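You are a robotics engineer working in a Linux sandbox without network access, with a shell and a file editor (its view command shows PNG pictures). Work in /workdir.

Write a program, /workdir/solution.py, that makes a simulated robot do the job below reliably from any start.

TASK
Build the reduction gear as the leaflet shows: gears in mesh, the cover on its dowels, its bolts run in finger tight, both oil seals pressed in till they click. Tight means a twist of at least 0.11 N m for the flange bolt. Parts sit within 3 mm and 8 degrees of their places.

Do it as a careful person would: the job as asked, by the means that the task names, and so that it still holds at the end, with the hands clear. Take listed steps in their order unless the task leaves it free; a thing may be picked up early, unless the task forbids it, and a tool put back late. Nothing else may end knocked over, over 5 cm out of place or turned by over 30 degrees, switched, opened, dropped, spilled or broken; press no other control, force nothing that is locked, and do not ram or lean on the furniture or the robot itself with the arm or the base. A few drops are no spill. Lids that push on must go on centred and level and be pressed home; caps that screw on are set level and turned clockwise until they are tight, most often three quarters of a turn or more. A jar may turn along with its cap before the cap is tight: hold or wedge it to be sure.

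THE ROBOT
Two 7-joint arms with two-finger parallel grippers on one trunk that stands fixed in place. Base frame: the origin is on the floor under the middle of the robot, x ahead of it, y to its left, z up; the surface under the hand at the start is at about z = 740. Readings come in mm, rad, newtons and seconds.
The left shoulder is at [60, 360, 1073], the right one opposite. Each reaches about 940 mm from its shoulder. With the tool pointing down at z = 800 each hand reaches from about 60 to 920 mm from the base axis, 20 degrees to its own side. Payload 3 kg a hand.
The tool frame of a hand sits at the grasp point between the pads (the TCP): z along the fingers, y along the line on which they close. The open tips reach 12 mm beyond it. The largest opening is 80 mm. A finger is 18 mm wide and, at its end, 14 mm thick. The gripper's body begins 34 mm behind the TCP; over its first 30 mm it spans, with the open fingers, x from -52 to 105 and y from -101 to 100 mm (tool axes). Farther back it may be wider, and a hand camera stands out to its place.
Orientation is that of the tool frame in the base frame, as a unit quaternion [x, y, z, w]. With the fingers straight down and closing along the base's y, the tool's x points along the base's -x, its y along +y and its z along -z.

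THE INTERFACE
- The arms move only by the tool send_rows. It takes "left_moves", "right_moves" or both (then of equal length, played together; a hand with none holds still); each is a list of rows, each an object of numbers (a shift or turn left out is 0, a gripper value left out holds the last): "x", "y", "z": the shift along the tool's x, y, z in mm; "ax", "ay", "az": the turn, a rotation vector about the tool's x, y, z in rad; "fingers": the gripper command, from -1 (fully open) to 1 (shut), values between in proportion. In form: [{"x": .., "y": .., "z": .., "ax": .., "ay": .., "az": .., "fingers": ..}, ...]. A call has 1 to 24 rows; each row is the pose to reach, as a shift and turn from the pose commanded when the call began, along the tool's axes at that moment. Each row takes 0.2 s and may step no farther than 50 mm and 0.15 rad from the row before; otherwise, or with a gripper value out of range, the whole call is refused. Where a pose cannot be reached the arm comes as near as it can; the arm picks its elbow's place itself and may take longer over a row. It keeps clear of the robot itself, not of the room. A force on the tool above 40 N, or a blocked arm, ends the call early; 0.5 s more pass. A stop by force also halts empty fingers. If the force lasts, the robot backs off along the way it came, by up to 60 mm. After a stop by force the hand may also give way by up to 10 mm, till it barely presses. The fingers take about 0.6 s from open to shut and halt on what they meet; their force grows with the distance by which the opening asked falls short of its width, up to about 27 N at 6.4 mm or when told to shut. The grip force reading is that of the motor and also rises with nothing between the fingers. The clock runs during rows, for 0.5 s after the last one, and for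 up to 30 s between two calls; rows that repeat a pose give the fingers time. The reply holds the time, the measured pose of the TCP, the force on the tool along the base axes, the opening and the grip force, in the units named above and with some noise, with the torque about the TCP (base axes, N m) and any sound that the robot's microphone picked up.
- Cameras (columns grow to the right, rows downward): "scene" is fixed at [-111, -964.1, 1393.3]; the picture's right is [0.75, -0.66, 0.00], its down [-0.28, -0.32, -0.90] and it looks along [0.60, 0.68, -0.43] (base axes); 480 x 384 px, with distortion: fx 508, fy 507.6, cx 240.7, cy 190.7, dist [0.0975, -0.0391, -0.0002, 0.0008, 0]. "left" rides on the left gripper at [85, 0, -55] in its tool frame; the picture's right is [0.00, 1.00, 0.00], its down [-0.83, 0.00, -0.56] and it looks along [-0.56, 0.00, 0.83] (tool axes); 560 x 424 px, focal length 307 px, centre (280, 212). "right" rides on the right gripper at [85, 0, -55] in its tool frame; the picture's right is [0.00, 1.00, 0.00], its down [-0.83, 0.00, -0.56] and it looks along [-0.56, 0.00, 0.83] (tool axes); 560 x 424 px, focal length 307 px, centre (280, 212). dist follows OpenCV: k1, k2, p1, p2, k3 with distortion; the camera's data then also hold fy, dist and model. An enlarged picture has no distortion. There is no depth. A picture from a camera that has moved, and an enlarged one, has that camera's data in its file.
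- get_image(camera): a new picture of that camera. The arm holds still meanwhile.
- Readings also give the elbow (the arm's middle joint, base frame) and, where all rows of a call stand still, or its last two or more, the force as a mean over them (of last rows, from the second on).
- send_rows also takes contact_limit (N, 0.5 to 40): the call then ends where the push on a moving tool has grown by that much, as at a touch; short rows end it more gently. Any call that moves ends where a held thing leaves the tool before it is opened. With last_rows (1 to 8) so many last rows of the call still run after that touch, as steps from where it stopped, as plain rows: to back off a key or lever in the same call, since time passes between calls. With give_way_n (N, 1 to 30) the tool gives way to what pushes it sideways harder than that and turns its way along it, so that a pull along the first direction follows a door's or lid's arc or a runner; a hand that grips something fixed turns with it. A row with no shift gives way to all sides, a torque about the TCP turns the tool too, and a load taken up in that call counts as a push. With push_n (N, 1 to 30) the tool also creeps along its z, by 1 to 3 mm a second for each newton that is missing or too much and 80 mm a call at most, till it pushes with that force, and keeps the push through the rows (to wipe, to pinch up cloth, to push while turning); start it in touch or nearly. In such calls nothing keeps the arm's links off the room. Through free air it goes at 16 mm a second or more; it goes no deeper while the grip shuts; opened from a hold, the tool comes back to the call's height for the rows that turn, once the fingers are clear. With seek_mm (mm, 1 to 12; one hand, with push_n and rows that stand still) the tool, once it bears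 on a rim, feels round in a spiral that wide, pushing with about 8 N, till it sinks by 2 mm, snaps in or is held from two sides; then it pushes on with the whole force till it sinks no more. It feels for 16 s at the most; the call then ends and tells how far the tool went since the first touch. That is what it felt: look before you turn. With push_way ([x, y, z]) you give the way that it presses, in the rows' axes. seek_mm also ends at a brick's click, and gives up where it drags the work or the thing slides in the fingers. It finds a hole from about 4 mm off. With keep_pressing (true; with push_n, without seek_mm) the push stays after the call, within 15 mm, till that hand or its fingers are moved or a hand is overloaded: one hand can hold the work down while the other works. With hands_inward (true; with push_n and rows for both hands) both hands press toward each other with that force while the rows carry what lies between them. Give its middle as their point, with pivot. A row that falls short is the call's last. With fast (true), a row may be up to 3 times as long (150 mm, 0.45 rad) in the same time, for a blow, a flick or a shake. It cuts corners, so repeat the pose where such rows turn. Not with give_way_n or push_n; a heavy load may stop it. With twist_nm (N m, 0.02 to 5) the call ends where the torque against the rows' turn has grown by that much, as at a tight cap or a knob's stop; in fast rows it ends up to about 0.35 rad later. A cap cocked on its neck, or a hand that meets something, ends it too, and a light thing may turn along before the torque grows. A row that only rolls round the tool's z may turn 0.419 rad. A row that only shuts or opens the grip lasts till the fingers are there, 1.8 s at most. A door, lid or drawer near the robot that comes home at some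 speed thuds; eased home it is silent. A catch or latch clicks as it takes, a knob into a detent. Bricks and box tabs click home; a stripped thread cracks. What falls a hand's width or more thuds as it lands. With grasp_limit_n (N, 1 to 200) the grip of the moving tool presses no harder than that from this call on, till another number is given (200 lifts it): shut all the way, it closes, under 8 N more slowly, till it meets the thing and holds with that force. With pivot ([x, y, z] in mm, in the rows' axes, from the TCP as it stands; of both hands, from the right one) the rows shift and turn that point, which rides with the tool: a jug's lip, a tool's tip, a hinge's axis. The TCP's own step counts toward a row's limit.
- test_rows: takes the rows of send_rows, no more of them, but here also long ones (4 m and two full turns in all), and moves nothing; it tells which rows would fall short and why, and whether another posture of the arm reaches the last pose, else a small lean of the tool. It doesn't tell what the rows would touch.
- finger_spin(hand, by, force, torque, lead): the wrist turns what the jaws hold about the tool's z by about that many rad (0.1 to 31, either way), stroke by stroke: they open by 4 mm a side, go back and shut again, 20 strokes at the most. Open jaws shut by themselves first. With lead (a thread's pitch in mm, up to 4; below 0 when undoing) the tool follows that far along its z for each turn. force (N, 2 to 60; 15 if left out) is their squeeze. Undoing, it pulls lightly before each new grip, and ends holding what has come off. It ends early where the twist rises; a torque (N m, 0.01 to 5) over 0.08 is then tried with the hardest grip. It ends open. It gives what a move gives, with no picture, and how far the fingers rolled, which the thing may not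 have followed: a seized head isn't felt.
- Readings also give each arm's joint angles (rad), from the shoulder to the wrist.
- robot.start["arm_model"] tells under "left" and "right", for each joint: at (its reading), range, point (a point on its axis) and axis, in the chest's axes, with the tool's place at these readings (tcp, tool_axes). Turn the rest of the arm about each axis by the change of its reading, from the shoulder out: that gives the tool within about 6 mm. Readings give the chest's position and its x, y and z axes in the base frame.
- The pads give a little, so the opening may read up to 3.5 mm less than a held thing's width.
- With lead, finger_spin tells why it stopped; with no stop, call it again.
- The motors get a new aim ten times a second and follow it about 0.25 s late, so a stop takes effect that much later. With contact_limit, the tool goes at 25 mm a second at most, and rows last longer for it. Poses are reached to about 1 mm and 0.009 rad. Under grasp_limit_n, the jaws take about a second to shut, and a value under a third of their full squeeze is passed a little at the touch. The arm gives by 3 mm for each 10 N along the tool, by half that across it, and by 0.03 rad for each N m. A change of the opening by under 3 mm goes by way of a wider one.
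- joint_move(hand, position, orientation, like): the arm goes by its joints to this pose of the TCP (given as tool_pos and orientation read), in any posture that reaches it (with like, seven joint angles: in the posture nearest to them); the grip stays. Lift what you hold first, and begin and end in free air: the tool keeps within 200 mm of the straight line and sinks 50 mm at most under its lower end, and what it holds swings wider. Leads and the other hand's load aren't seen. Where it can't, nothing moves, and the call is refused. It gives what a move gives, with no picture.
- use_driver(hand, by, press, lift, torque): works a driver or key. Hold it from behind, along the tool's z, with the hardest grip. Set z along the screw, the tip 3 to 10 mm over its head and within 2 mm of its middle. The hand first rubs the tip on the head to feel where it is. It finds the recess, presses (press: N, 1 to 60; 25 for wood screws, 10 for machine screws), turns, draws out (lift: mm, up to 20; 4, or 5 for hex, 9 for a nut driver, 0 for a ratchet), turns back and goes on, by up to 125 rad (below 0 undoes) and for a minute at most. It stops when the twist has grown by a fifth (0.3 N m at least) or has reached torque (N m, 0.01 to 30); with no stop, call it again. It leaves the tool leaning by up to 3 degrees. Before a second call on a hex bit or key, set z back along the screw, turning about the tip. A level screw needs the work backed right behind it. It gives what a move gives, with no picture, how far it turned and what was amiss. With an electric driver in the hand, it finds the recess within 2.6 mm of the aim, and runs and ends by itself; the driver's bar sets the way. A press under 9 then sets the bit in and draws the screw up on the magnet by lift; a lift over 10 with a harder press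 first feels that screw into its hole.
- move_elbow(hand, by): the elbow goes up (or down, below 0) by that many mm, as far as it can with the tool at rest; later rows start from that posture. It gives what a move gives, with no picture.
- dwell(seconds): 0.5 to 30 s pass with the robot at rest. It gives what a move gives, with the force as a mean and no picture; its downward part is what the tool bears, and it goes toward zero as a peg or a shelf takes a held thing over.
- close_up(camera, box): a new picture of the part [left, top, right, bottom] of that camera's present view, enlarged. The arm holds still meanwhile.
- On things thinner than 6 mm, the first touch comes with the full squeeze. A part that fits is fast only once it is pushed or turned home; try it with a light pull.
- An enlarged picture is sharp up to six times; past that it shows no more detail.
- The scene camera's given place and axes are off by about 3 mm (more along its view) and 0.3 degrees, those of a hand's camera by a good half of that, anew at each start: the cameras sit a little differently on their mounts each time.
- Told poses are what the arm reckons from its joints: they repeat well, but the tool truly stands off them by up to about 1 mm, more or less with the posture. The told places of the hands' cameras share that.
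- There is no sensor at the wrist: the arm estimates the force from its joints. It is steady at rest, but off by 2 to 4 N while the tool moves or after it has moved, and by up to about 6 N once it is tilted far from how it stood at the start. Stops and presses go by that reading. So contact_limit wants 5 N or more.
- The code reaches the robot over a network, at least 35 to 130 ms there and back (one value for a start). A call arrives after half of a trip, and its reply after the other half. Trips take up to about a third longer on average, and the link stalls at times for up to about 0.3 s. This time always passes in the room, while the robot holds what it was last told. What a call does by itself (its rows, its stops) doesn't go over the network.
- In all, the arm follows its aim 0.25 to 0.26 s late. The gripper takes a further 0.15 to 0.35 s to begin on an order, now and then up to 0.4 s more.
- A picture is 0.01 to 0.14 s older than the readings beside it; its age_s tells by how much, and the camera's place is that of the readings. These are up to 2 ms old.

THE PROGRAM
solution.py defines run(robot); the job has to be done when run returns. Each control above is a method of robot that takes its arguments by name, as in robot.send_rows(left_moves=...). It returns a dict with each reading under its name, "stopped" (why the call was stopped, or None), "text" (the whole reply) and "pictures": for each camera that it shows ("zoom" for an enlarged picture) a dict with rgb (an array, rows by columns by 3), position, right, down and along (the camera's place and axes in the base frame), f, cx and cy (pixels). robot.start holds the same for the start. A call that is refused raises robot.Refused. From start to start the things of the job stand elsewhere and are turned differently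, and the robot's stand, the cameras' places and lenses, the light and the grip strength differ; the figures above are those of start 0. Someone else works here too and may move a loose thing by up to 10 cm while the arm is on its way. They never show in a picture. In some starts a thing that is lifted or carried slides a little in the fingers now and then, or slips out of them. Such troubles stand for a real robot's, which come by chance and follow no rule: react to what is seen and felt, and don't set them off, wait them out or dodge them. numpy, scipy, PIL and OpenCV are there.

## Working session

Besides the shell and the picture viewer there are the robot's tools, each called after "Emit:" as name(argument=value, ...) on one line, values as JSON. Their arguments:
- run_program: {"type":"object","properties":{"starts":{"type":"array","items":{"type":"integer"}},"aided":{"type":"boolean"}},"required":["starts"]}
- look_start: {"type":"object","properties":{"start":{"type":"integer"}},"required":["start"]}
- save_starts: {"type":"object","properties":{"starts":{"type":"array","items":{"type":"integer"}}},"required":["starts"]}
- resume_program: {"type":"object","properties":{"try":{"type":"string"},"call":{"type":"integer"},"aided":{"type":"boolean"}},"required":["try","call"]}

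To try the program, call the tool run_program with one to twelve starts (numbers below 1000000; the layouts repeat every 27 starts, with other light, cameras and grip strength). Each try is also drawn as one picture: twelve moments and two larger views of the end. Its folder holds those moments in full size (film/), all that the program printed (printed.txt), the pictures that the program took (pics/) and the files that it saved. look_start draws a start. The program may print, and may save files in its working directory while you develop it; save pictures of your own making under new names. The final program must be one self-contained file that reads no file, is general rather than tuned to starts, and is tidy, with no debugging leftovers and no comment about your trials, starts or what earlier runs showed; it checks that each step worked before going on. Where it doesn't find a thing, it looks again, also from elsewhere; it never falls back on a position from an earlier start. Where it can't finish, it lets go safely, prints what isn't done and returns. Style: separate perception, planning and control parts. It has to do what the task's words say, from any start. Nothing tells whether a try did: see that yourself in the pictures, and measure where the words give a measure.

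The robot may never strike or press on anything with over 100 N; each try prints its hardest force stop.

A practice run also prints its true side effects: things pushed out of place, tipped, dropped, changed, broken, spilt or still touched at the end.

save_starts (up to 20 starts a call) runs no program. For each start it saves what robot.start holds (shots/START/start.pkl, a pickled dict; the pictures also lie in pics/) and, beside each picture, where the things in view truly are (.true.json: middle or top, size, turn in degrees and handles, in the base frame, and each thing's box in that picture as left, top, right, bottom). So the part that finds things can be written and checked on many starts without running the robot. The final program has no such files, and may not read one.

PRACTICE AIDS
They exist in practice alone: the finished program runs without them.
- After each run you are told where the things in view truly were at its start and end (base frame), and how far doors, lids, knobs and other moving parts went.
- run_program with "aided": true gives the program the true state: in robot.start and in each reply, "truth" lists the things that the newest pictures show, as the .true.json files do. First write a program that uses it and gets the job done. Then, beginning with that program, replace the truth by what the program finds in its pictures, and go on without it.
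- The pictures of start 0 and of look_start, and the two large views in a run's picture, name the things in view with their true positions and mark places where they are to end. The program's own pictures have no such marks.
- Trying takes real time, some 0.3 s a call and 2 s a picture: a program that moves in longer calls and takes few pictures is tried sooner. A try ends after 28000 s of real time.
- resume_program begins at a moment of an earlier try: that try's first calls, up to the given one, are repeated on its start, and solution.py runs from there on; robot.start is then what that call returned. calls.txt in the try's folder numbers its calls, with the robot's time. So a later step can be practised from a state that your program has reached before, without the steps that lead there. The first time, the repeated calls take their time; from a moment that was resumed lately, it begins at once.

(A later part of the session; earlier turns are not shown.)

```bash
cd /workdir && cat src/f_*.py src/g_*.py
```

```text
# ======================================================================================
# Planning
# ======================================================================================

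LEFT, RIGHT = 1.0, -1.0
OPEN = 80.0
FINGERS_DOWN = np.diag([-1.0, 1.0, -1.0])
SHOULDER = np.array([60.0, 360.0, 1073.0])
WRIST_BACK, WRIST_ASIDE = 207.0, 88.0
EASY_REACH, FULL_REACH = 695.0, 714.0
BODY_BOXES = (((-22, -101, -100), (22, 101, -34)), ((-52, -20, -95), (-22, 20, -55)),
              ((62, -24, -80), (105, 24, -36)), ((22, -14, -105), (80, 14, -68)))
FLAT_ALLOWANCE = 4.0
TRAVEL_CLEARANCE = 14.0


def attitude(azimuth, lean):
    """The tool's rotation with its camera toward the azimuth, and the fingers leaning that way."""
    return about_z(azimuth - 180) @ turn((0, np.radians(lean), 0)) @ FINGERS_DOWN


def azimuth_of(tool, sign):
    """The azimuth as the wrist of that side (1 left, -1 right) is wound up for it."""
    return 60 * sign + wrap(heading(tool[:3, 1]) + 90 - 60 * sign)


def lean_of(tool):
    return float(np.degrees(np.arctan2(tool[2, 0], -tool[2, 2])))


def aimed_at(point, distance, azimuth, lean):
    """The tool pose whose camera has the point in the middle of its picture."""
    rotation = attitude(azimuth, lean)
    return pose(point - rotation @ (CAMERA_MOUNT[:3, 3] + distance * CAMERA_MOUNT[:3, 2]), rotation)


def resting_pose(sign):
    return pose((620, 410 * sign, TABLE + 200), attitude(15 * sign, 5))


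def bearing_from_shoulder(point, sign):
    return heading(point - SHOULDER * (1, sign, 1))


def stretch(tool, sign):
    """How far from the shoulder the wrist has to be for that pose."""
    arm = tool[:3, 3] - WRIST_BACK * tool[:3, 2] - SHOULDER * (1, sign, 1)
    along = arm @ tool[:3, 2]
    return float(np.hypot(along, np.linalg.norm(arm - along * tool[:3, 2]) - WRIST_ASIDE))


def within_reach(tool, sign, reach=EASY_REACH + 10):
    """The pose, drawn toward the shoulder as far as the arm needs."""
    while stretch(tool, sign) > reach:
        tool = shifted(tool, -0.5 * level(bearing_from_shoulder(tool[:3, 3], sign)))
    return tool


def box_skin(low, high, step):
    axes = [np.linspace(a, b, int((b - a) / step) + 2) for a, b in zip(low, high)]
    points = np.stack(np.meshgrid(*axes), axis=-1).reshape(-1, 3)
    return points[((points == low) | (points == high))[:, :2].any(axis=1) | (points[:, 2] == high[2])]


@lru_cache(maxsize=None)
def hand_points(gap):
    return np.vstack([box_skin(*box, 3.5) for box in finger_boxes(gap)] + [box_skin(*box, 6.0) for box in BODY_BOXES])


@lru_cache(maxsize=None)
def part_points(shape):
    rounds = {(block.at[0], block.at[1] + side * (block.half[1] - block.radius), block.radius, z)
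              for block in shape.blocks for side in (-1, 1) for z in (0, block.top)}
    return np.vstack([ring_edge((x, y), radius, z)[::3, :3] for x, y, radius, z in sorted(rounds)])


@dataclass(eq=False)
class Thing:
    """A part or a piece of furniture, where it is believed to be."""
    kind: object
    frame: np.ndarray
    rack: object = None

    @property
    def foot(self):
        return self.frame[:3, 3]


class Scene:
    """All that stands on the table, as room to keep out of. Flat tops are known well, so they
    count as somewhat lower than they are."""

    def __init__(self, things):
        self.things, self.blocks = list(things), []
        for thing in self.things:
            frame = upright(thing.foot - FLAT_ALLOWANCE * isinstance(thing.kind, Furniture) * UP, yaw_of(thing.frame))
            self.blocks += [(block, inverse(frame), apply(frame, corners_of(*block.bounds))) for block in thing.kind.blocks]
        corners = np.array([corners for *_, corners in self.blocks]).reshape(-1, 8, 3)
        self.low, self.high = corners.min(axis=1), corners.max(axis=1)

    def clearance(self, points, enough, table=True):
        """The least distance of the points from anything, up to enough."""
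        low, high = points.min(axis=0) - enough, points.max(axis=0) + enough
        least = min(enough, points[:, 2].min() - TABLE + FLAT_ALLOWANCE) if table else enough
        for index in np.flatnonzero((self.high > low).all(axis=1) & (self.low < high)[:, :2].all(axis=1)):
            block, to_block, _ = self.blocks[index]
            near = points[points[:, 2] < self.high[index, 2] + least]
            least = block.distance(apply(to_block, near)).min(initial=least)
        return float(least)

    def raised(self, tool, points, clearance):
        """The pose, lifted till the points, which ride with it, are that clear of everything."""
        while self.clearance(apply(tool, points), clearance) < clearance:
            tool = shifted(tool, 4 * UP)
        return tool

    def strain(self, tool, gap, sign):
        """How awkward the pose is for the arm and how tight for the hand; infinite if it won't do."""
        reach = stretch(tool, sign)
        swivel = sign * (azimuth_of(tool, sign) - bearing_from_shoulder(tool[:3, 3], sign))
        if reach > FULL_REACH or not -32 < swivel < 130:
            return np.inf
        room = self.clearance(apply(tool, hand_points(gap)), 7.0)
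        if room < 1.0:
            return np.inf
        across = max(-sign * tool[1, 3], 0)
        return (7 - room) ** 2 + (max(reach - EASY_REACH, 0) / 4) ** 2 + ((swivel - 15) / 45) ** 2 + (across / 50) ** 2

    def route(self, start, goal, points, sign, floor):
        """Poses that lead up from start, over all that is in the way, and down to goal. On the way
        the points, which ride with the tool, stay above the height floor."""
        ends = np.array([(*tool[:2, 3], azimuth_of(tool, sign), lean_of(tool)) for tool in (start, goal)])
        count = int(np.abs((ends[1] - ends[0]) / (12, 12, 6, 6)).max()) + 2
        way = [pose((x, y, 0), attitude(azimuth, lean)) for x, y, azimuth, lean in np.linspace(*ends, count)]
        height = max(start[2, 3], goal[2, 3], floor - apply(way[0], points)[:, 2].min())
        for tool in way:
            height = self.raised(shifted(tool, height * UP), points[::2], TRAVEL_CLEARANCE)[2, 3]
        tops = [start, way[count // 2], goal] if abs(ends[1, 2] - ends[0, 2]) > 45 else [start, goal]
        return [within_reach(shifted(tool, (height - tool[2, 3]) * UP), sign, FULL_REACH) for tool in tops] + [goal]


@dataclass(frozen=True)
class Grip:
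    """How the fingers hold an upright part: their lean, the height of their lowest point over the
    part's foot, how far ahead of the TCP its axis is, and its width there. Flats or teeth ask for
    azimuths of phase plus a multiple of pitch, counted from the part's yaw."""
    lean: float
    height: float
    ahead: float
    width: float
    phase: float = 0.0
    pitch: float = 6.0

    def tool(self, foot, azimuth):
        tips = 12 * np.cos(np.radians(self.lean)) + 9 * np.sin(np.radians(self.lean))
        return pose(foot - self.ahead * level(azimuth) + (self.height + tips) * UP, attitude(azimuth, self.lean))

    def azimuths(self, yaw):
        return wrap(yaw + self.phase + np.arange(0, 359.9, self.pitch))

    @property
    def opening(self):
        return float(min(self.width + 9, OPEN))

    @property
    def loose(self):
        return self.width + 4.0


@dataclass
class Move:
    """A way to bring a part from one place to another: the arm, the grip and the two azimuths."""
    strain: float
    part: Thing
    sign: float
    grip: Grip
    pick: float
    place: float
    stop: np.ndarray = None


def plan_move(things, parts, foot, yaws, grips, signs=(LEFT, RIGHT)):
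    """The least awkward way to bring one of the parts' feet to foot, or None. yaws holds the yaws
    that it may have there and the cost of each, or is None where any will do."""
    here = Scene(things)
    there = Scene([thing for thing in things if [thing] != parts]
                  + [Thing(parts[0].kind, upright(foot, 0 if yaws is None else yaws[0][0]))])
    circle, best = span(180, 4), None
    for (rank, grip), sign in product(enumerate(grips), signs):
        if best is not None and best.strain < 3 * rank + 4:
            break
        picks = [(here.strain(grip.tool(part.foot, azimuth), grip.opening, sign), azimuth, part)
                 for part in parts for azimuth in grip.azimuths(yaw_of(part.frame))]
        picks = [pick for pick in picks if pick[0] < np.inf]
        strains = [min(there.strain(grip.tool(foot, azimuth), grip.loose + 2, sign), 1e4) for azimuth in circle if picks]
        for strain, pick, part in picks:
            places, costs = (circle, 0.0) if yaws is None else (wrap(pick + yaws[0] - yaw_of(part.frame)), yaws[1])
            totals = strain + np.interp(places, circle, strains) + costs + 3 * rank
            if totals.min() < (200 if best is None else best.strain):
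                best = Move(totals.min(), part, sign, grip, pick, places[totals.argmin()])
    return best


def plan_detour(things, part, foot, yaws, grips, signs=(LEFT, RIGHT)):
    """A move of the part to a free place on the table from where it can go on to foot, or None."""
    others = [thing for thing in things if thing is not part]
    scene, shape = Scene(others), part.kind
    long_grips = (*grips, *(replace(grips[-1], lean=lean) for lean in (35, 45, 55)))
    places = [np.array([x, y, TABLE]) for x in range(620, 801, 45) for y in range(-360, 361, 45)]
    stops = (Thing(shape, upright(place, yaw_of(part.frame) + twist))
             for place in sorted(places, key=lambda place: apart(place, part.foot))
             for twist in ((0, -25, 25, -50, 50) if shape is COVER else (0,)))
    free = (stop for stop in stops if scene.clearance(apply(stop.frame, part_points(shape)), 20, table=False) == 20)
    for stop in islice(free, 25):
        turns = (np.array([yaw_of(stop.frame)]), np.zeros(1)) if shape is COVER else None
        move = plan_move(things, [part], stop.foot, turns, long_grips, signs)
        if move is not None and plan_move(others + [stop], [stop], foot, yaws, grips) is not None:
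            return replace(move, stop=stop.foot)
    return None


def tool_to_set(held, place, azimuth, lean, yaw=None):
    """The tool pose that puts the held part's foot and axis where place has them: at about that
    azimuth, or so that the part has the given yaw."""
    rotation = attitude(azimuth, lean)
    rotation = swing(rotation @ held[:3, 2], place[:3, 2]) @ rotation
    if yaw is not None:
        rotation = turn(place[:3, 2] * np.radians(wrap(yaw - heading(rotation @ held[:3, 0])))) @ rotation
    return pose(place[:3, 3] - rotation @ held[:3, 3], rotation)


def mesh_error(mate, shape, foot, yaws):
    """How far, in degrees of a tooth's pitch of 360, a wheel at foot is out of mesh with its mate."""
    toward = heading(mate.foot - foot)
    return wrap(TEETH[shape] * (toward - yaws) + TEETH[mate.kind] * (toward + 180 - yaw_of(mate.frame)) - 180)


def plan_stance(things, feet, grips, gap, sweep=(0.0,), signs=(LEFT, RIGHT)):
    """The least awkward arm, grip and azimuth for work on a fitted part. The hand must have room
    with the part's foot at each of the feet, and turned by each angle of the sweep."""
    scene, circle, stances = Scene(things), span(180, 5), []
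    for (rank, grip), sign in product(enumerate(grips), signs):
        strains = np.max([[scene.strain(grip.tool(foot, azimuth), gap, sign) for azimuth in circle[1:]] for foot in feet], axis=0)
        worst = np.max([np.roll(strains, -round(angle / 5)) for angle in sweep], axis=0)
        stances.append(Move(worst.min() + 3 * rank, None, sign, grip, None, circle[1:][worst.argmin()]))
    best = min(stances, key=lambda stance: stance.strain)
    return best if best.strain < np.inf else None


# ======================================================================================
# Control
# ======================================================================================

ROW_KEYS = ("x", "y", "z", "ax", "ay", "az")
ROWS_A_CALL = 24
ROW_TURN_RAD = 0.13
TOUCH_N = 6.0
PLAIN_POSTURE = [0.0, 0.3, 0.0, 2.1, 0.0, 0.7, -2.6]


class Trouble(Exception):
    """Something did not go as planned."""


class Hand:
    """One arm with its gripper and its camera. tool is where the hand reads that it is, and aim
    is the pose from which the next rows are counted. Both are told as the camera's data tell
    them, which stand off the arm's own readings by offset."""

    def __init__(self, robot, side):
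        self.robot, self.side = robot, side
        self.sign = LEFT if side == "left" else RIGHT
        self.correction, self.base, self.offset = np.eye(4), None, np.zeros(3)
        self.read(robot.start)

    def read(self, reply, aim=None, share=1.0):
        """Takes in a reply. The joints stick a little, so that share of what the tool fell short
        of its aim is made up for in the next move."""
        self.reply = reply
        self.tool = pose(reply[f"{self.side}_tool_pos"] + self.offset, Rotation.from_quat(reply[f"{self.side}_orientation"]).as_matrix())
        self.force = np.array(reply[f"{self.side}_ft_force"], float)
        self.gap = float(reply[f"{self.side}_finger_gap"])
        if aim is None or np.linalg.norm(turn_of(aim[:3, :3] @ self.tool[:3, :3].T)) > 0.012:
            aim = self.tool
        self.aim = shifted(aim, share * (self.tool[:3, 3] - aim[:3, 3]))
        return reply

    def rows_through(self, goals, step):
        """Poses that lead through the goals in straight lines."""
        rows, last = [], self.aim
        for goal in goals:
            shift, twist = goal[:3, 3] - last[:3, 3], turn_of(goal[:3, :3] @ last[:3, :3].T)
            count = int(max(np.linalg.norm(shift) / step, np.linalg.norm(twist) / ROW_TURN_RAD)) + 1
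            for share in np.arange(1, count + 1) / count:
                rows.append(pose(last[:3, 3] + share * shift, turn(share * twist) @ last[:3, :3]))
            last = goal
        return rows

    def written(self, frames):
        to_tool = inverse(self.aim)
        steps = [to_tool @ frame for frame in frames]
        return [dict(zip(ROW_KEYS, map(float, [*step[:3, 3], *turn_of(step[:3, :3])]))) for step in steps]

    def move(self, *goals, step=40.0, rest=1, gap=None, **options):
        """Goes through the goals; returns why it was stopped, or None."""
        frames = self.rows_through(goals, step) + [goals[-1]] * rest
        for first in range(0, len(frames), ROWS_A_CALL):
            chunk = frames[first:first + ROWS_A_CALL]
            rows = self.written(chunk)
            if gap is not None:
                rows = [dict(row, fingers=float(1 - gap / 40)) for row in rows]
            reply = self.robot.send_rows(**{f"{self.side}_moves": rows}, **options)
            stopped = reply["stopped"] or ("out of reach" if "out of reach" in reply["text"] else None)
            self.read(reply, chunk[-1], 1.0 if stopped else 0.6)
            if stopped:
                return stopped
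        return None

    @property
    def twist(self):
        """How far the upper arm has rolled from its plain posture, in rad."""
        return abs(self.reply[f"{self.side}_joint angles"][2])

    def swing_to(self, goal):
        """Goes to the pose by the joints, and arrives in the plain posture."""
        orientation = Rotation.from_matrix(goal[:3, :3]).as_quat()
        self.read(self.robot.joint_move(hand=self.side, position=(goal[:3, 3] - self.offset).tolist(), orientation=orientation.tolist(), like=PLAIN_POSTURE))

    def nudge(self, by, **options):
        return self.move(shifted(self.aim, by), **options)

    def lower(self, goal, stages=(0.0,), limit=TOUCH_N):
        """Feels its way down to the pose by way of those heights over it; returns how high it stays."""
        for height in stages:
            if self.move(shifted(goal, height * UP), contact_limit=limit, step=5):
                break
        return self.tool[2, 3] - goal[2, 3]

    def set_gap(self, gap, force=200.0):
        rows = [{"fingers": float(1 - gap / 40)}]
        self.read(self.robot.send_rows(**{f"{self.side}_moves": rows}, grasp_limit_n=force), self.aim, 0.0)

    def look(self, points=None):
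        """Takes a picture, enlarged to the points if there are any."""
        if points is None:
            picture = self.robot.get_image(camera=self.side)["pictures"][self.side]
        else:
            local = apply(inverse(self.tool @ CAMERA_MOUNT @ self.correction), points)
            pixels = PICTURE_SIZE / 2 + PICTURE_FOCAL * local[:, :2] / np.maximum(local[:, 2:], 1.0)
            pixels = np.clip(pixels, 0, PICTURE_SIZE)
            low, high = pixels.min(axis=0), pixels.max(axis=0)
            half = np.clip(((high - low) / PICTURE_SIZE).max(), 1 / 5.95, 1.0) * PICTURE_SIZE / 2
            middle = np.clip((low + high) / 2, half, PICTURE_SIZE - half)
            box = [float(value) for value in (*(middle - half), *(middle + half))]
            picture = self.robot.close_up(camera=self.side, box=box)["pictures"]["zoom"]
        view = View(picture, self.correction, self.gap)
        drift = view.tool[:3, 3] - self.tool[:3, 3]
        self.tool, self.aim, self.offset = view.tool, shifted(self.aim, drift), self.offset + drift
        return view
```

```bash
cd /workdir && cat src/h_*.py
```

```text
# ======================================================================================
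# The job
# ======================================================================================

HOVER = 25.0


@dataclass
class Seat:
    """A part's place in the gear, and how it gets there. The heights are those of the part's foot
    over the base's face: at home, where the hand lets go, and where it first meets its seat.
    guide names the fitted part that leads it there, and mate the one whose teeth it meets."""
    name: str
    shape: Shape
    at: tuple
    home: float
    release: float
    entry: float
    grips: tuple
    guide: str = None
    mate: str = None


def seats():
    floor = -POCKET_DEPTH
    long_top, short_top = floor + OUTPUT_SHAFT.height, floor + SHORT_PINION.height
    ring = tuple(Grip(lean, 4, 0, 32) for lean in (15, 22))
    pin = tuple(Grip(lean, 14, -2, 8) for lean in (18, 30))
    long = tuple(Grip(lean, 62, 0, 12) for lean in (16, 24))
    short = tuple(Grip(lean, 41, -2, 12) for lean in (16, 24))
    teeth = tuple(Grip(lean, 2, ahead, 55.3, 90 + 180 / GEAR_TEETH, 360 / GEAR_TEETH) for lean, ahead in ((22, 0), (32, 4), (38, 5), (44, 5)))
    sleeve = tuple(Grip(lean, 4, 0, 17.8) for lean in (20, 30))
    head = tuple(Grip(lean, 61.5, 0, 13, 90, 60) for lean in (10, 20, 28))
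    lip = tuple(Grip(lean, 4, 0, 26) for lean in (15, 25))
    knob = tuple(Grip(lean, height, 0, 28) for height, lean in ((57, 20), (57, 26), (60, 20), (62, 26)))
    shafts = {"input": "long pinion shaft", "middle": "short pinion shaft", "output": "output shaft"}
    return [
        *[Seat(f"lower {axis} bearing", BEARING, AXES[axis], floor, -3, 0, ring) for axis in ("middle", "output", "input")],
        *[Seat(f"{hole} dowel", DOWEL, at, -14, -10, 0, pin) for hole, at in DOWEL_HOLES.items()],
        Seat("short pinion shaft", SHORT_PINION, AXES["middle"], floor, floor + 1, floor + 10, short, "lower middle bearing"),
        Seat("output shaft", OUTPUT_SHAFT, AXES["output"], floor, floor + 1, floor + 10, long, "lower output bearing"),
        Seat("lower gear", GEAR, AXES["output"], 7.5, 14.5, long_top, teeth, "output shaft", "short pinion shaft"),
        Seat("upper gear", GEAR, AXES["middle"], 22.5, 25.5, short_top, teeth, "short pinion shaft"),
        Seat("sleeve", SLEEVE, AXES["output"], 22.5, 37.5, long_top, sleeve, "output shaft"),
        Seat("long pinion shaft", LONG_PINION, AXES["input"], floor, floor + 1, floor + 12, long, "lower input bearing", "upper gear"),
        Seat("upper middle bearing", BEARING, AXES["middle"], 37.5, 41.5, short_top, ring, shafts["middle"]),
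        *[Seat(f"upper {axis} bearing", BEARING, AXES[axis], 37.5, 47.5, long_top, ring, shafts[axis]) for axis in ("output", "input")],
        Seat("cover", COVER, AXES["middle"], 0, 1, long_top, knob),
        *[Seat(f"{hole} bolt", BOLT, at, -6, 0.5, 52, head, "cover") for hole, at in BOLT_HOLES.items()],
        *[Seat(f"{axis} seal", SEAL, AXES[axis], 56.5, 61.5, long_top, lip, shafts[axis]) for axis in ("output", "input")],
    ]


class Job:
    def __init__(self, robot):
        self.hands = {LEFT: Hand(robot, "left"), RIGHT: Hand(robot, "right")}
        self.things, self.base = [], None
        self.fitted = {}

    # ---- getting about

    def travel(self, hand, goal, gap=None, load=None):
        """Goes over everything to the goal, or to where the hand is just clear above it."""
        if hand.twist > 1.4:
            self.straighten(hand)
        scene, points = Scene(self.things), hand_points(round(max(hand.gap, gap or 0)))
        if load is not None:
            points = np.vstack([points, load])
        arrival = points if gap is None else hand_points(round(gap))
        goal = within_reach(scene.raised(goal, arrival, 8), hand.sign, FULL_REACH)
        far = load is None and apart(hand.tool[:3, 3], goal[:3, 3]) > 90
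        way = scene.route(hand.tool, goal, points, hand.sign, TABLE + (105 if far else 25))
        if hand.move(*way, gap=gap, step=45 if load is None else 30):
            raise Trouble(f"the {hand.side} hand was stopped on its way")

    def straighten(self, hand):
        """Unwinds the shoulder, whose joints creep against each other as the arm goes to and fro."""
        hand.nudge(max(TABLE + 190 - hand.tool[2, 3], 0) * UP)
        hand.swing_to(resting_pose(hand.sign))

    def call_on(self, sign):
        """The hand of that side, in a plain posture and with the other one out of its way."""
        hand, other = self.hands[sign], self.hands[-sign]
        if apart(other.tool[:3, 3], resting_pose(-sign)[:3, 3]) > 20:
            self.travel(other, resting_pose(-sign))
        if hand.twist > 0.9:
            self.straighten(hand)
        return hand

    # ---- looking round

    def sweep(self, hand):
        views = []
        for x, y, lean in ((640, 370, 29), (850, 370, 42), (850, 110, 42), (640, 110, 29)):
            self.travel(hand, aimed_at(np.array([x, y * hand.sign, TABLE]), 305, 0, lean), OPEN)
            views.append(hand.look())
        return views

    def calibrate(self, hand, base):
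        views = []
        for azimuth, lean, distance, aside in ((-40, 34, 190, 0), (0, 30, 240, -85), (0, 15, 240, 85), (45, 15, 195, 0), (110, 5, 200, 25)):
            middle = base[:3, 3] + (0, aside * hand.sign, 0)
            self.travel(hand, within_reach(aimed_at(middle, distance, azimuth * hand.sign, lean), hand.sign))
            views.append(hand.look(box_points(BASE, base, 8)))
        result = calibrate(views, base)
        if result is None:
            raise Trouble(f"the {hand.side} camera does not make out the base")
        hand.correction, hand.base = result

    def survey(self):
        views = []
        for hand in self.hands.values():
            hand.move(pose((540, 330 * hand.sign, TABLE + 270), attitude(90 * hand.sign, 10)))
        for sign in self.hands:
            hand = self.call_on(sign)
            own = self.sweep(hand)
            self.calibrate(hand, find_base(own))
            for view in own:
                view.camera = view.told @ hand.correction
            views += own
        self.base = upright(np.mean([hand.base[:3, 3] for hand in self.hands.values()], axis=0), yaw_of(hand.base))
        self.things = [Thing(MOUNT, self.base), Thing(FIXTURE, self.base @ pose((0, -5, -BASE_HEIGHT)))]
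        leaflet = find_leaflet(views, self.base)
        if leaflet is not None:
            self.things.append(Thing(LEAFLET, leaflet))
        self.take_stock(views)

    def take_stock(self, views):
        """Brings the places of the loose things up to date with what the views show."""
        for rack, frame in find_racks(views).items():
            known = next((thing for thing in self.things if thing.kind is rack), None)
            if known is None:
                self.things += [Thing(rack, frame)] + [Thing(shape, frame @ pose((0, y, RACK_FLOOR)), rack) for shape, y in rack.slots]
            elif any(view.covers(frame[:3, 3], rack.blocks[0].half[1]) for view in views):
                change = frame @ inverse(known.frame)
                for thing in self.things:
                    if rack in (thing.kind, thing.rack):
                        thing.frame = change @ thing.frame
        found = [Thing(shape, fit.frame) for shape in (BEARING, GEAR, SEAL, SLEEVE) for fit in spot(views, shape)]
        cover = None if "cover" in self.fitted else find_cover(views)
        if cover is not None:
            found.append(Thing(COVER, cover))
        for shape in (BEARING, GEAR, SEAL, SLEEVE, COVER):
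            for thing in self.loose(shape):
                again = any(other.kind is shape and apart(other.foot, thing.foot) < shape.radius for other in found)
                if again or (shape is COVER and cover is not None) or any(view.covers(thing.foot, shape.radius + 8) for view in views):
                    self.things.remove(thing)
        self.things += found

    # ---- fetching

    def loose(self, shape):
        return [thing for thing in self.things if thing.kind is shape and thing not in self.fitted.values()]

    def plan(self, seat, parts, signs=(LEFT, RIGHT)):
        foot = apply(self.base, (*seat.at, seat.release))
        move = plan_move(self.things, parts, foot, self.yaws_for(seat), seat.grips, signs)
        for part in parts:
            move = move or plan_detour(self.things, part, foot, self.yaws_for(seat), seat.grips, signs)
        if move is None:
            raise Trouble(f"no arm can bring the {seat.name} to its place")
        return move

    def yaws_for(self, seat):
        """The yaws that the part may have in its seat, with the cost of each; None if any will do."""
        if seat.shape is COVER:
            return np.array([yaw_of(self.base)]), np.zeros(1)
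        if seat.shape is not GEAR and seat.mate is None:
            return None
        yaws = np.arange(0, 360, 0.25)
        costs = np.zeros(len(yaws))
        if seat.shape is GEAR:
            guide = self.fitted[seat.guide]
            costs += (wrap(yaws - yaw_of(guide.frame) - HEX_CORNER[guide.kind], 60) / 0.8) ** 2
        if seat.mate is not None:
            costs += (mesh_error(self.fitted[seat.mate], seat.shape, apply(self.base, (*seat.at, 0)), yaws) / 10) ** 2
        return yaws[costs < 30], costs[costs < 30]

    def inspect(self, hand, part, move):
        """Looks straight down on the part and corrects its pose."""
        rotation = attitude(move.pick, move.grip.lean)
        eye = part.foot + (part.kind.height + 120 + 2 * max(part.kind.radius - 30, 0)) * UP
        self.travel(hand, pose(eye - rotation @ CAMERA_MOUNT[:3, 3], rotation), OPEN)
        view = hand.look(box_points(part.kind, part.frame, 9))
        fit = fit_standing([view], part.kind, upright(part.foot, yaw_of(part.frame)), 8)
        if fit.score < 0.35:
            raise Trouble(f"the {part.kind.name} is not where it was")
        part.frame = match_flats(view, part.kind, fit.frame)

    def pick(self, hand, part, move):
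        """Takes the part; returns its pose in the tool's frame."""
        grip = move.grip
        axis = apply(part.frame, UP * (grip.height + 6)) * (1, 1, 0) + part.foot[2] * UP
        tool = grip.tool(axis, move.pick)
        self.travel(hand, shifted(tool, (part.kind.height - grip.height + 3) * UP), grip.opening)
        if hand.lower(tool, (4, 0), 8) > 1.5:
            raise Trouble(f"the fingers met something beside the {part.kind.name}")
        held = inverse(hand.tool) @ part.frame
        hand.set_gap(0, 8 if part.kind is SEAL else 200)
        if not -4.5 < hand.gap - grip.width < 2:
            raise Trouble(f"the fingers did not close on the {part.kind.name}")
        self.things.remove(part)
        hand.nudge((32 if part.rack else 12) * UP, step=12)
        return shifted(held, (0, -apply(held, UP * (grip.height + 6))[1], 0))

    def set_down(self, hand, move, held):
        """Stands the held part on the table, at the move's stop."""
        grip, shape = move.grip, move.part.kind
        tool = tool_to_set(held, pose(move.stop), move.place, grip.lean)
        self.travel(hand, shifted(tool, HOVER * UP), load=apply(held, part_points(shape)))
        hand.lower(tool, (4, -0.5))
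        self.things.append(Thing(shape, upright(move.stop, yaw_of(hand.tool @ held))))
        hand.set_gap(grip.loose)
        hand.nudge((shape.height - grip.height + 12) * UP, step=15)

    # ---- fitting

    def fitted_for(self, hand):
        """The fitted parts by name, each with its pose as that hand would see it."""
        return {name: (part.kind, hand.base @ inverse(self.base) @ part.frame) for name, part in self.fitted.items()}

    def find_entry(self, hand, seat, load):
        """Looks at the seat; returns the pose that the part has at its entry."""
        fitted, nominal = self.fitted_for(hand), hand.base @ pose((*seat.at, seat.entry))
        shape, frame = fitted.pop(seat.guide, (BASE, hand.base))
        mouth = apply(inverse(frame), nominal[:3, 3])
        if shape in (BASE, COVER):
            pivot = np.array([*mouth[:2], min(mouth[2], shape.height)])
            view = hand.look(apply(frame, pivot + ring_edge((0, 0), 48, 0)[::20, :3]))
            belief = Belief(frame, (1, 1, 0.6), (0.05, 0.05, 0.1), pivot)
        else:
            view = hand.look(box_points(shape, frame, 4))
            belief = Belief(frame, (0.7, 0.7, 0.6), (0.5, 0.5, 5 if shape.period else 0.01))
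        fit = refine([view], shape, frame, belief, [load, *fitted.values()])
        return pose(apply(fit.frame, mouth), nominal[:3, :3]) if fit.score > 0.3 else nominal

    def yaw_near(self, seat, yaw):
        choices = self.yaws_for(seat)
        if choices is None:
            return None
        yaws, costs = choices
        return yaws[np.argmin(costs + (wrap(yaws - yaw) / 2) ** 2)]

    def lower_in(self, hand, seat, tool, axis):
        """Lowers the part from its entry to where it is let go; a keyed part is tried at a few turns."""
        goal = shifted(tool, (seat.release - seat.entry) * UP)
        depth = seat.entry - seat.release
        high = hand.lower(goal, (depth + 12, depth + 6, depth + 1.5, 0))
        if high > 1.2:
            high = hand.lower(goal)
        for twist in (2.5, -2.5, 5, -5, 8, -8) if seat.shape is GEAR or seat.mate else ():
            if high < 1.2:
                break
            goal_turned = turned(goal, about_z(twist), axis)
            hand.nudge(2.5 * UP)
            hand.move(shifted(goal_turned, (high + 2.5) * UP))
            high = hand.lower(goal_turned)
        return high < 1.2

    def insert(self, hand, seat, move, held):
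        """Brings the held part into its seat and lets go; returns the pose in which it was left."""
        grip, shape = move.grip, seat.shape
        above = hand.base @ pose((*seat.at, seat.entry + HOVER))
        self.travel(hand, tool_to_set(held, above, move.place, grip.lean), load=apply(held, part_points(shape)))
        for attempt in range(3):
            view = hand.look(box_points(shape, hand.tool @ held, 5))
            held = fit_held(view, shape, held, grip.height + 5).frame
            entry = self.find_entry(hand, seat, (shape, hand.tool @ held))
            tool = tool_to_set(held, entry, move.place, grip.lean, self.yaw_near(seat, yaw_of(hand.tool @ held)))
            if self.lower_in(hand, seat, tool, entry[:3, 3]):
                break
            hand.move(shifted(tool, HOVER * UP), step=10)
        else:
            raise Trouble(f"the {shape.name} does not go in")
        left = upright(entry[:3, 3] + (seat.home - seat.entry) * UP, yaw_of(hand.tool @ held))
        hand.set_gap(grip.loose)
        hand.nudge(max(shape.height - grip.height + 12, seat.entry - seat.release) * UP, step=15, gap=grip.loose)
        return left

    def confirm(self, hand, seat, frame):
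        shape, others = seat.shape, [(SLAB, hand.base), *self.fitted_for(hand).values()]
        view = hand.look(box_points(shape, frame, 4))
        yaws = span(6 if shape.period > 60 else shape.period / 2, 2)
        guesses = [frame @ upright(rise * UP, yaw) for rise in np.arange(-3, seat.release - seat.home + 3, 1.0) for yaw in yaws]
        fit = best_fit([view], shape, guesses, 1, Belief(frame, (0.2, 0.2, 5), (1, 1, 100 if shape.period else 0.01)), others)
        yaw = yaw_of(fit.frame if shape is GEAR else match_flats(view, shape, fit.frame, others))
        self.fitted[seat.name] = Thing(shape, upright(apply(self.base, (*seat.at, seat.home)), yaw))
        self.things.append(self.fitted[seat.name])

    def run_in(self, seat):
        """Turns the bolt about its own axis, a sixth of a turn at a time, till the fingers slide on it."""
        bolt = self.fitted[seat.name]
        feet = [apply(self.base, (*seat.at, height)) for height in (seat.release, seat.home)]
        stance = plan_stance([thing for thing in self.things if thing is not bolt], feet, seat.grips, 19, span(35, 5))
        print('stance', stance)
        hand, grip, middle = self.call_on(stance.sign), stance.grip, stance.place
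        frame, resisted = hand.base @ upright((*seat.at, 0), yaw_of(bolt.frame)), False
        self.travel(hand, shifted(grip.tool(frame[:3, 3], middle), 22 * UP), 19)
        for attempt in range(6):
            view = hand.look(box_points(BOLT, frame, 4)[-12:])
            guesses = [frame @ upright(rise * UP, yaw) for rise in np.arange(-8, 3, 1.0) for yaw in span(30, 3)]
            fit = best_fit([view], BOLT, guesses, 1, Belief(frame, (0.5, 0.5, 5), (0.3, 0.3, 100), UP * 65), [self.fitted_for(hand)["cover"]])
            foot, floor = apply(fit.frame, UP * 65) - UP * 65, hand.base[2, 3] + seat.home
            seated = resisted and foot[2] < floor + 1.5
            start = middle + min(10 + wrap(yaw_of(fit.frame) + grip.phase - middle - 10, 60), 35)
            hand.move(shifted(grip.tool(foot, start), 12 * UP))
            hand.lower(grip.tool(foot, start), (4, 0))
            for stroke in range(36):
                end = max(start - 18, middle - 35) if seated else middle - 30
                foot[2] = max(foot[2] - (start - end) / 360 * 1.25, floor)
                resisted = hand.move(hand.aim, grip.tool(foot, end), gap=0, rest=0, twist_nm=0.3) or hand.gap > 12.8
                if resisted or stroke % 8 == 0: print('   ', stroke, seated, hand.gap, hand.force, hand.reply[f"{hand.side}_torque"], (hand.tool - grip.tool(foot, 0))[:3, 3])
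                if resisted or seated:
                    break
                start = middle + 30
                hand.move(hand.aim, grip.tool(foot, start), gap=19)
            hand.move(hand.aim, shifted(hand.aim, 22 * UP), gap=19, step=10)
            if seated and resisted:
                return
        raise Trouble(f"the {seat.name} does not get tight")

    def press(self, seat, force):
        part = self.fitted[seat.name]
        grips = [Grip(lean, seat.shape.height, 12 * np.sin(np.radians(lean)) - 9 * np.cos(np.radians(lean)), 15) for lean in (8, 16, 24)]
        others = [thing for thing in self.things if thing is not part and apart(thing.foot, part.foot) > 2 or thing.kind is COVER]
        stance = plan_stance(others, [apply(self.base, (*seat.at, seat.home))], grips, 16)
        print('stance', stance)
        hand = self.call_on(stance.sign)
        entry = hand.base @ pose((*seat.at, seat.entry))
        tool = stance.grip.tool(entry[:3, 3] + (seat.home - seat.entry) * UP, stance.place)
        self.travel(hand, shifted(tool, 30 * UP), 16)
        hand.lower(tool, (22, 16, 0))
        for k in range(5):
            hand.lower(shifted(tool, -2 * UP), limit=8)
            if hand.force[2] > force:
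                break
        hand.nudge(30 * UP, step=10)
        self.things.remove(part)
        self.confirm(hand, seat, hand.base @ pose((*seat.at, seat.home)))

    def recover(self, hand):
        hand.set_gap(min(hand.gap + 6, OPEN))
        hand.nudge(40 * UP, step=15)
        self.take_stock(self.sweep(hand))

    def mount(self, seat):
        for attempt in range(4):
            move = self.plan(seat, self.loose(seat.shape))
            hand, part = self.call_on(move.sign), move.part
            try:
                self.inspect(hand, part, move)
                move = self.plan(seat, [part], [hand.sign])
                held = self.pick(hand, part, move)
            except Trouble as trouble:
                print(f"{seat.name}: {trouble}")
                if part.rack is None:
                    self.things.remove(part)
                self.recover(hand)
                continue
            if move.stop is not None:
                self.set_down(hand, move, held)
                continue
            self.confirm(hand, seat, self.insert(hand, seat, move, held))
            if seat.shape is BOLT:
                self.run_in(seat)
            if seat.shape is SEAL:
                self.press(seat, 25)
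            return
        raise Trouble(f"the {seat.name} could not be fitted")
```

```bash
cd /workdir && cat dev/hook.py dev/x_run.py dev/x_stat.py dev/lib.py dev/ed.py dev/mont.py dev/t_survey.py; nproc; free -g
```

```text
# ---------------- development hook (not part of the final program) ----------------
import sys, pickle, os, time, traceback, io
from PIL import Image
np.set_printoptions(precision=2, suppress=True, linewidth=170)
class DEV: n = 0; t = 0; pic = 0; base = np.eye(4); last_rows = 0; tests = False; verbose = True
class Spy:
    def __init__(s, robot):
        s._r = robot; s.Refused = robot.Refused; s.start = robot.start; DEV.t = robot.start['time_s']
    def __getattr__(s, name):
        f = getattr(s._r, name)
        def call(**kw):
            rep = f(**kw); DEV.n += 1; DEV.t = rep.get('time_s', DEV.t)
            if name == 'send_rows': DEV.last_rows = DEV.n
            extra = [l for l in rep['text'].split('\n') if l and not l.startswith(('left_', 'right_', 'chest', 'time_s')) and 'joints allow' not in l]
            if name not in ('close_up', 'get_image') and (rep.get('stopped') or extra) and (name != 'test_rows' or DEV.tests):
                
                msg = ' | '.join(extra).replace('; the commanded pose now lies on the row\'s line, as far along as the tool got', '').replace('the force on the tool changed by as much as was asked', 'touch')
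                if not (name == 'send_rows' and msg.endswith('touch') and len(extra) == 1): print(f'    [{DEV.n} {name} t={DEV.t}]', msg[:500])
            return rep
        return call
def keep(view, name):
    pickle.dump({k: v for k, v in dict(view.__dict__, _slopes={}, _maps={}).items() if k not in ('tones', 'free_pixels')}, open(name + '.pkl', 'wb'))
def rel(frame):
    f = inverse(DEV.base) @ frame
    return f'{f[:3,3]} yaw {yaw_of(f):.1f} tilt {np.degrees(f[:2,2])}'
def draw(view, shape, frame, others, name):
    im = np.clip(255 * (view.rgb / 255.) ** .8, 0, 255).astype(np.uint8)
    P, D = visible_edges(view, shape, frame, others)
    if len(P):
        o = apply(frame, P); u = view.project(o); off, su = view.nearest_edges(u, view.normals(o, D @ frame[:3, :3].T), 2)
        for p, s in zip(u, su * np.exp(-(off / 2) ** 2)): cv2.circle(im, tuple(int(a) for a in np.round(p * 16)), 12, (0, 255, 0) if s > .4 else (255, 0, 0), -1, cv2.LINE_AA, 4)
    Image.fromarray(im).save(name + '.jpg', quality=88)
_depth = [0]
def _logged(f, kind):
    def g(views, shape, *a, **k):
        _depth[0] += 1
        try: fit = f(views, shape, *a, **k)
        finally: _depth[0] -= 1
        if _depth[0] == 0 and shape is not BASE or (_depth[0] == 0 and DEV.base[2, 3]):
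            view = views if kind == 'held' else views[-1]
            frame = view.tool @ fit.frame if kind == 'held' else fit.frame
            others = k.get('others', next((x for x in a if isinstance(x, list) and x and isinstance(x[0], tuple)), ()))
            name = f'v{DEV.n:04d}_{DEV.pic}'; DEV.pic += 1
            draw(view, shape, frame, others, name); keep(view, name)
            if kind == 'held':
                d = view.tool @ a[0]; az = view.tool[:3, 1]; A = np.array([np.cross(az, UP), az, UP]); p = UP * a[1]
                print(f'  {name} held {shape.name} {fit.score:.2f} moved {A @ (apply(frame, p) - apply(d, p))} turned {np.degrees(A @ turn_of(frame[:3,:3] @ d[:3,:3].T))} gap {view.gap}')
            else: print(f'  {name} {kind} {shape.name} {fit.score:.2f} {rel(frame)}')
        return fit
    return g
refine, best_fit, fit_standing, fit_held = _logged(refine, 'refine'), _logged(best_fit, 'best'), _logged(fit_standing, 'standing'), _logged(fit_held, 'held')
_move, _gap, _plan = Hand.move, Hand.set_gap, plan_move
def _m(self, *goals, **k):
    r = _move(self, *goals, **k)
    e = self.tool[:3, 3] - goals[-1][:3, 3]
    if DEV.verbose and 'contact_limit' not in k and (r or np.linalg.norm(e) > 4):
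        print(f'  {DEV.n} move {self.side} z {self.tool[2,3]-DEV.base[2,3]:.1f} err {e} F {self.force} T {self.reply[self.side+"_torque"]} gap {self.gap}', {a: b for a, b in k.items() if a not in ('step', 'rest', 'gap')})
    return r
def _g(self, gap, *a, **k):
    p = self.tool[:3, 3].copy(); _gap(self, gap, *a, **k)
    if DEV.verbose: print(f'  {DEV.n} gap {gap} -> {self.gap} gf {self.reply[self.side+"_gripper_force"]} F {self.force}')
_lower = Hand.lower
def _l(self, goal, *a, **k):
    r = _lower(self, goal, *a, **k)
    if DEV.verbose: print(f'  {DEV.n} lower err {self.tool[:3,3]-goal[:3,3]} F {self.force}')
    return r
Hand.move, Hand.set_gap, Hand.lower = _m, _g, _l
KINDS = {k.name: k for k in list(globals().values()) if isinstance(k, (Shape, Furniture))}
class Pk(pickle.Pickler):
    def persistent_id(s, o): return o.name if isinstance(o, (Shape, Furniture)) else None
class Unpk(pickle.Unpickler):
    def persistent_load(s, name): return KINDS[name]
def dump(job, name):
    hand = job.hands[LEFT]; hand.robot.dwell(seconds=0.5)
    things = job.things
    st = dict(n=DEV.n, things=[dict(t.__dict__) for t in things], fitted={k: things.index(t) for k, t in job.fitted.items() if t in things}, base=job.base,
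              hands={s: (h.correction, h.base) for s, h in job.hands.items()})
    with open(name + '.state', 'wb') as f: Pk(f).dump(st)
    print('STATE', name, 'call', DEV.n, 't', DEV.t, 'wall', round(time.time() - T0))
def restore(job, path):
    st = Unpk(open(path, 'rb')).load(); DEV.n = st['n']
    job.things = [Thing(**t) for t in st['things']]; job.fitted = {k: job.things[i] for k, i in st['fitted'].items()}
    job.base = DEV.base = st['base']
    for s, h in job.hands.items(): h.correction, h.base = st['hands'][s]
def begin(robot):
    global T0; T0 = time.time()
    sys.stdout = open('log.txt', 'w', buffering=1)
    return Spy(robot)
_pick = Job.pick
def _p(self, hand, part, move, *a, **k):
    DEV.base = hand.base
    print(f'  plan {hand.side} strain {move.strain:.1f} lean {move.grip.lean} pick {move.pick:.0f} place {move.place:.0f}')
    return _pick(self, hand, part, move, *a, **k)
Job.pick = _p
def joints(h): return np.array(h.reply[h.side + '_joint angles'])

_sw = Hand.swing_to
def _s(self, goal):
    a = joints(self); _sw(self, goal); print('  straighten', a, joints(self))
Hand.swing_to = _s
def run(robot):
    robot = begin(robot); job = Job(robot)
    try:
        if STATE: restore(job, STATE)
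        else:
            job.survey(); DEV.base = job.base
            for h in job.hands.values(): print(h.side, h.correction[:3, 3], turn_of(h.correction[:3, :3]) * 1000, h.base[:3, 3], round(yaw_of(h.base), 2))
            print('; '.join(f'{t.kind.name} {t.foot[0]:.0f},{t.foot[1]:.0f},{yaw_of(t.frame):.0f}' for t in job.things))
            dump(job, 's00')
        for i, seat in enumerate(seats()):
            if seat.name in job.fitted or i in globals().get('SKIP', ()): continue
            if i >= STOP: break
            print('==', seat.name); job.mount(seat); dump(job, f's{i+1:02d}')
    except Exception: traceback.print_exc(file=sys.stdout)
def run(robot):
    robot = begin(robot); job = Job(robot)
    job.survey(); DEV.base = job.base
    for h in job.hands.values(): print(h.side, h.correction[:3, 3], turn_of(h.correction[:3, :3]) * 1000, h.base[:3, 3], round(yaw_of(h.base), 2))
    print('; '.join(f'{t.kind.name} {t.foot[0]:.0f},{t.foot[1]:.0f},{yaw_of(t.frame):.0f}' for t in job.things))
    dump(job, 's00'); fails = 0
    for i, seat in enumerate(seats()):
        if i in SKIP or i >= STOP: continue
        print('==', seat.name)
        try: job.mount(seat); dump(job, f's{i+1:02d}')
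        except Exception as e:
            print('FAILED', seat.name, repr(e)); fails += 1
            if fails > 3: return
            hand = max(job.hands.values(), key=lambda h: apart(h.tool[:3, 3], resting_pose(h.sign)[:3, 3]))
            try:
                hand.nudge(40 * UP, step=15)
                keep(hand.look(), f'drop{i}_0')
                if hand.gap > 3 and hand.reply[hand.side + '_gripper_force'] > 4: return
                for k, v in enumerate(job.sweep(hand)): keep(v, f'drop{i}_{k+1}')
            except Exception: traceback.print_exc(file=sys.stdout); return
import sys,glob,pickle,json,os
_src=''.join(open(f).read() for f in sorted(glob.glob('/workdir/src/[a-y]_*.py')))
exec(compile(_src,'all','exec'))
from PIL import Image
np.set_printoptions(precision=2,suppress=True,linewidth=170)
def corr(dl):
    dl=np.array(dl,float);return pose(dl[:3],turn(-dl[3:]/1000))
ML=corr([-0.91,-1.57,0.8,-0.11,-0.92,3.06]);MR=corr([-1.01,-0.2,-0.12,-0.43,-1.48,3.71])
def loadpic(f):
    if f.endswith('.pkl'): return pickle.load(open(f,'rb'))
    d=json.load(open(f[:-4]+'.json'));d['rgb']=np.array(Image.open(f).convert('RGB'));return d
def overlay(view,shape,frame,others=(),sc=1.0,crop=False,text=None):
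    im=np.clip(255*(view.rgb/255.)**.8,0,255).astype(np.uint8)
    im=cv2.resize(im,None,fx=sc,fy=sc,interpolation=cv2.INTER_CUBIC)
    P,D=visible_edges(view,shape,frame,others)
    if len(P):
        o=apply(frame,P);u=view.project(o);off,su=view.nearest_edges(u,view.normals(o,D@frame[:3,:3].T),2)
        u=(u+.5)*sc-.5
        for p,s in zip(u,su*np.exp(-(off/2)**2)): cv2.circle(im,tuple(int(a) for a in np.round(p*16)),12,(0,255,0) if s>.4 else (255,0,0),-1,cv2.LINE_AA,4)
        if crop:
            a=np.maximum(u.min(0)-20,0).astype(int);b=(u.max(0)+20).astype(int);im=im[a[1]:b[1],a[0]:b[0]].copy()
    if text: cv2.putText(im,text,(3,13),0,0.45,(255,255,0),1)
    return im
def sheet(ims,out,W=1900):
    rows=[[]];w=0
    for i in ims:
        if w+i.shape[1]>W and rows[-1]: rows.append([]);w=0
        rows[-1].append(i);w+=i.shape[1]
    H=[max(i.shape[0] for i in r) for r in rows];M=np.zeros((sum(H),max(sum(i.shape[1] for i in r) for r in rows),3),np.uint8);y=0
    for r,h in zip(rows,H):
        x=0
        for i in r: M[y:y+i.shape[0],x:x+i.shape[1]]=i;x+=i.shape[1]
        y+=h
    Image.fromarray(M).save(out)
def loadview(f,M=None):
    v=View.__new__(View);v.__dict__=pickle.load(open(f,'rb'))
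    if M is not None: v.camera=v.told@M
    return v
def label(im,t):
    im=im.copy();cv2.putText(im,t,(3,13),0,0.45,(255,255,0),1);return im
def truth(st): return json.load(open(f'/workdir/shots/{st}/pics/000_scene.true.json'))['things']
KINDS = {k.name: k for k in list(globals().values()) if isinstance(k, (Shape, Furniture))}
class Unpk(pickle.Unpickler):
    def persistent_load(s, name): return KINDS[name]
def loadstate(name):
    st = Unpk(open(f'/workdir/runs/{name}.state', 'rb')).load()
    st['things'] = [Thing(**t) for t in st['things']]; st['fitted'] = {k: st['things'][i] for k, i in st['fitted'].items()}
    return st
def sub(f,a,b,n=1):
    f='/workdir/src/'+f if '/' not in f else f
    s=open(f).read(); assert a in s,(f,a); open(f,'w').write(s.replace(a,b,n))
def between(f,a,b,new):
    f='/workdir/src/'+f if '/' not in f else f
    s=open(f).read(); i=s.index(a); j=s.index(b,i+1) if b else len(s); open(f,'w').write(s[:i]+new+s[j:])
import sys,numpy as np,cv2,glob,os
from PIL import Image
# usage: mont.py out cols scale files...
out,cols,scale=sys.argv[1],int(sys.argv[2]),float(sys.argv[3])
ims=[]
for f in sys.argv[4:]:
    rot=f.endswith('@');f=f.rstrip('@')
    im=np.array(Image.open(f).convert('RGB'))
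    if rot: im=im[::-1,::-1].copy()
    im=cv2.resize(im,None,fx=scale,fy=scale,interpolation=cv2.INTER_AREA if scale<1 else cv2.INTER_CUBIC)
    cv2.putText(im,os.path.basename(f)[:-4],(4,14),0,0.5,(255,255,0),1);ims.append(im)
H=max(i.shape[0] for i in ims);W=max(i.shape[1] for i in ims)
rows=(len(ims)+cols-1)//cols
M=np.zeros((rows*H,cols*W,3),np.uint8)
for k,i in enumerate(ims): M[k//cols*H:k//cols*H+i.shape[0],k%cols*W:k%cols*W+i.shape[1]]=i
Image.fromarray(M).save(out)
from lib import *
import time
cal=pickle.load(open('cal.pkl','rb'))
def views(st,h): 
    c,b,d=cal[st,h];return [loadview(f'{d}/{h}_s{k}.pkl',c) for k in range(4)]
def show(fs,T=None):
    o=[]
    for f in fs:
        e='' if not T else '/e%.0f'%min(apart(f.frame[:3,3],t['centre']) for t in T)
        o.append('(%.0f,%.0f,%.0f)%.2f%s'%(*f.frame[:2,3],yaw_of(f.frame),f.score,e))
    return ' '.join(o)
if __name__=='__main__':
  for st in map(int,sys.argv[1:]):
    vs=views(st,'left')+views(st,'right');T=truth(st);t=time.time();print('==',st)
    for S in (BEARING,GEAR,SEAL,SLEEVE,COVER):
        print('  ',S.name,show(spot(vs,S,.6),[a for a in T if S.name in a['name']]))
    t1=time.time()
    for S in (FIXTURE,*RACKS,LEAFLET): print('  ',S.name,show(PATTERNS[S].matches(vs)[:2]))
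    print(round(t1-t,1),round(time.time()-t1,1))
2
               total        used        free      shared  buff/cache   available
Mem:               3           0           3           0           0           3
Swap:              0           0           0
```

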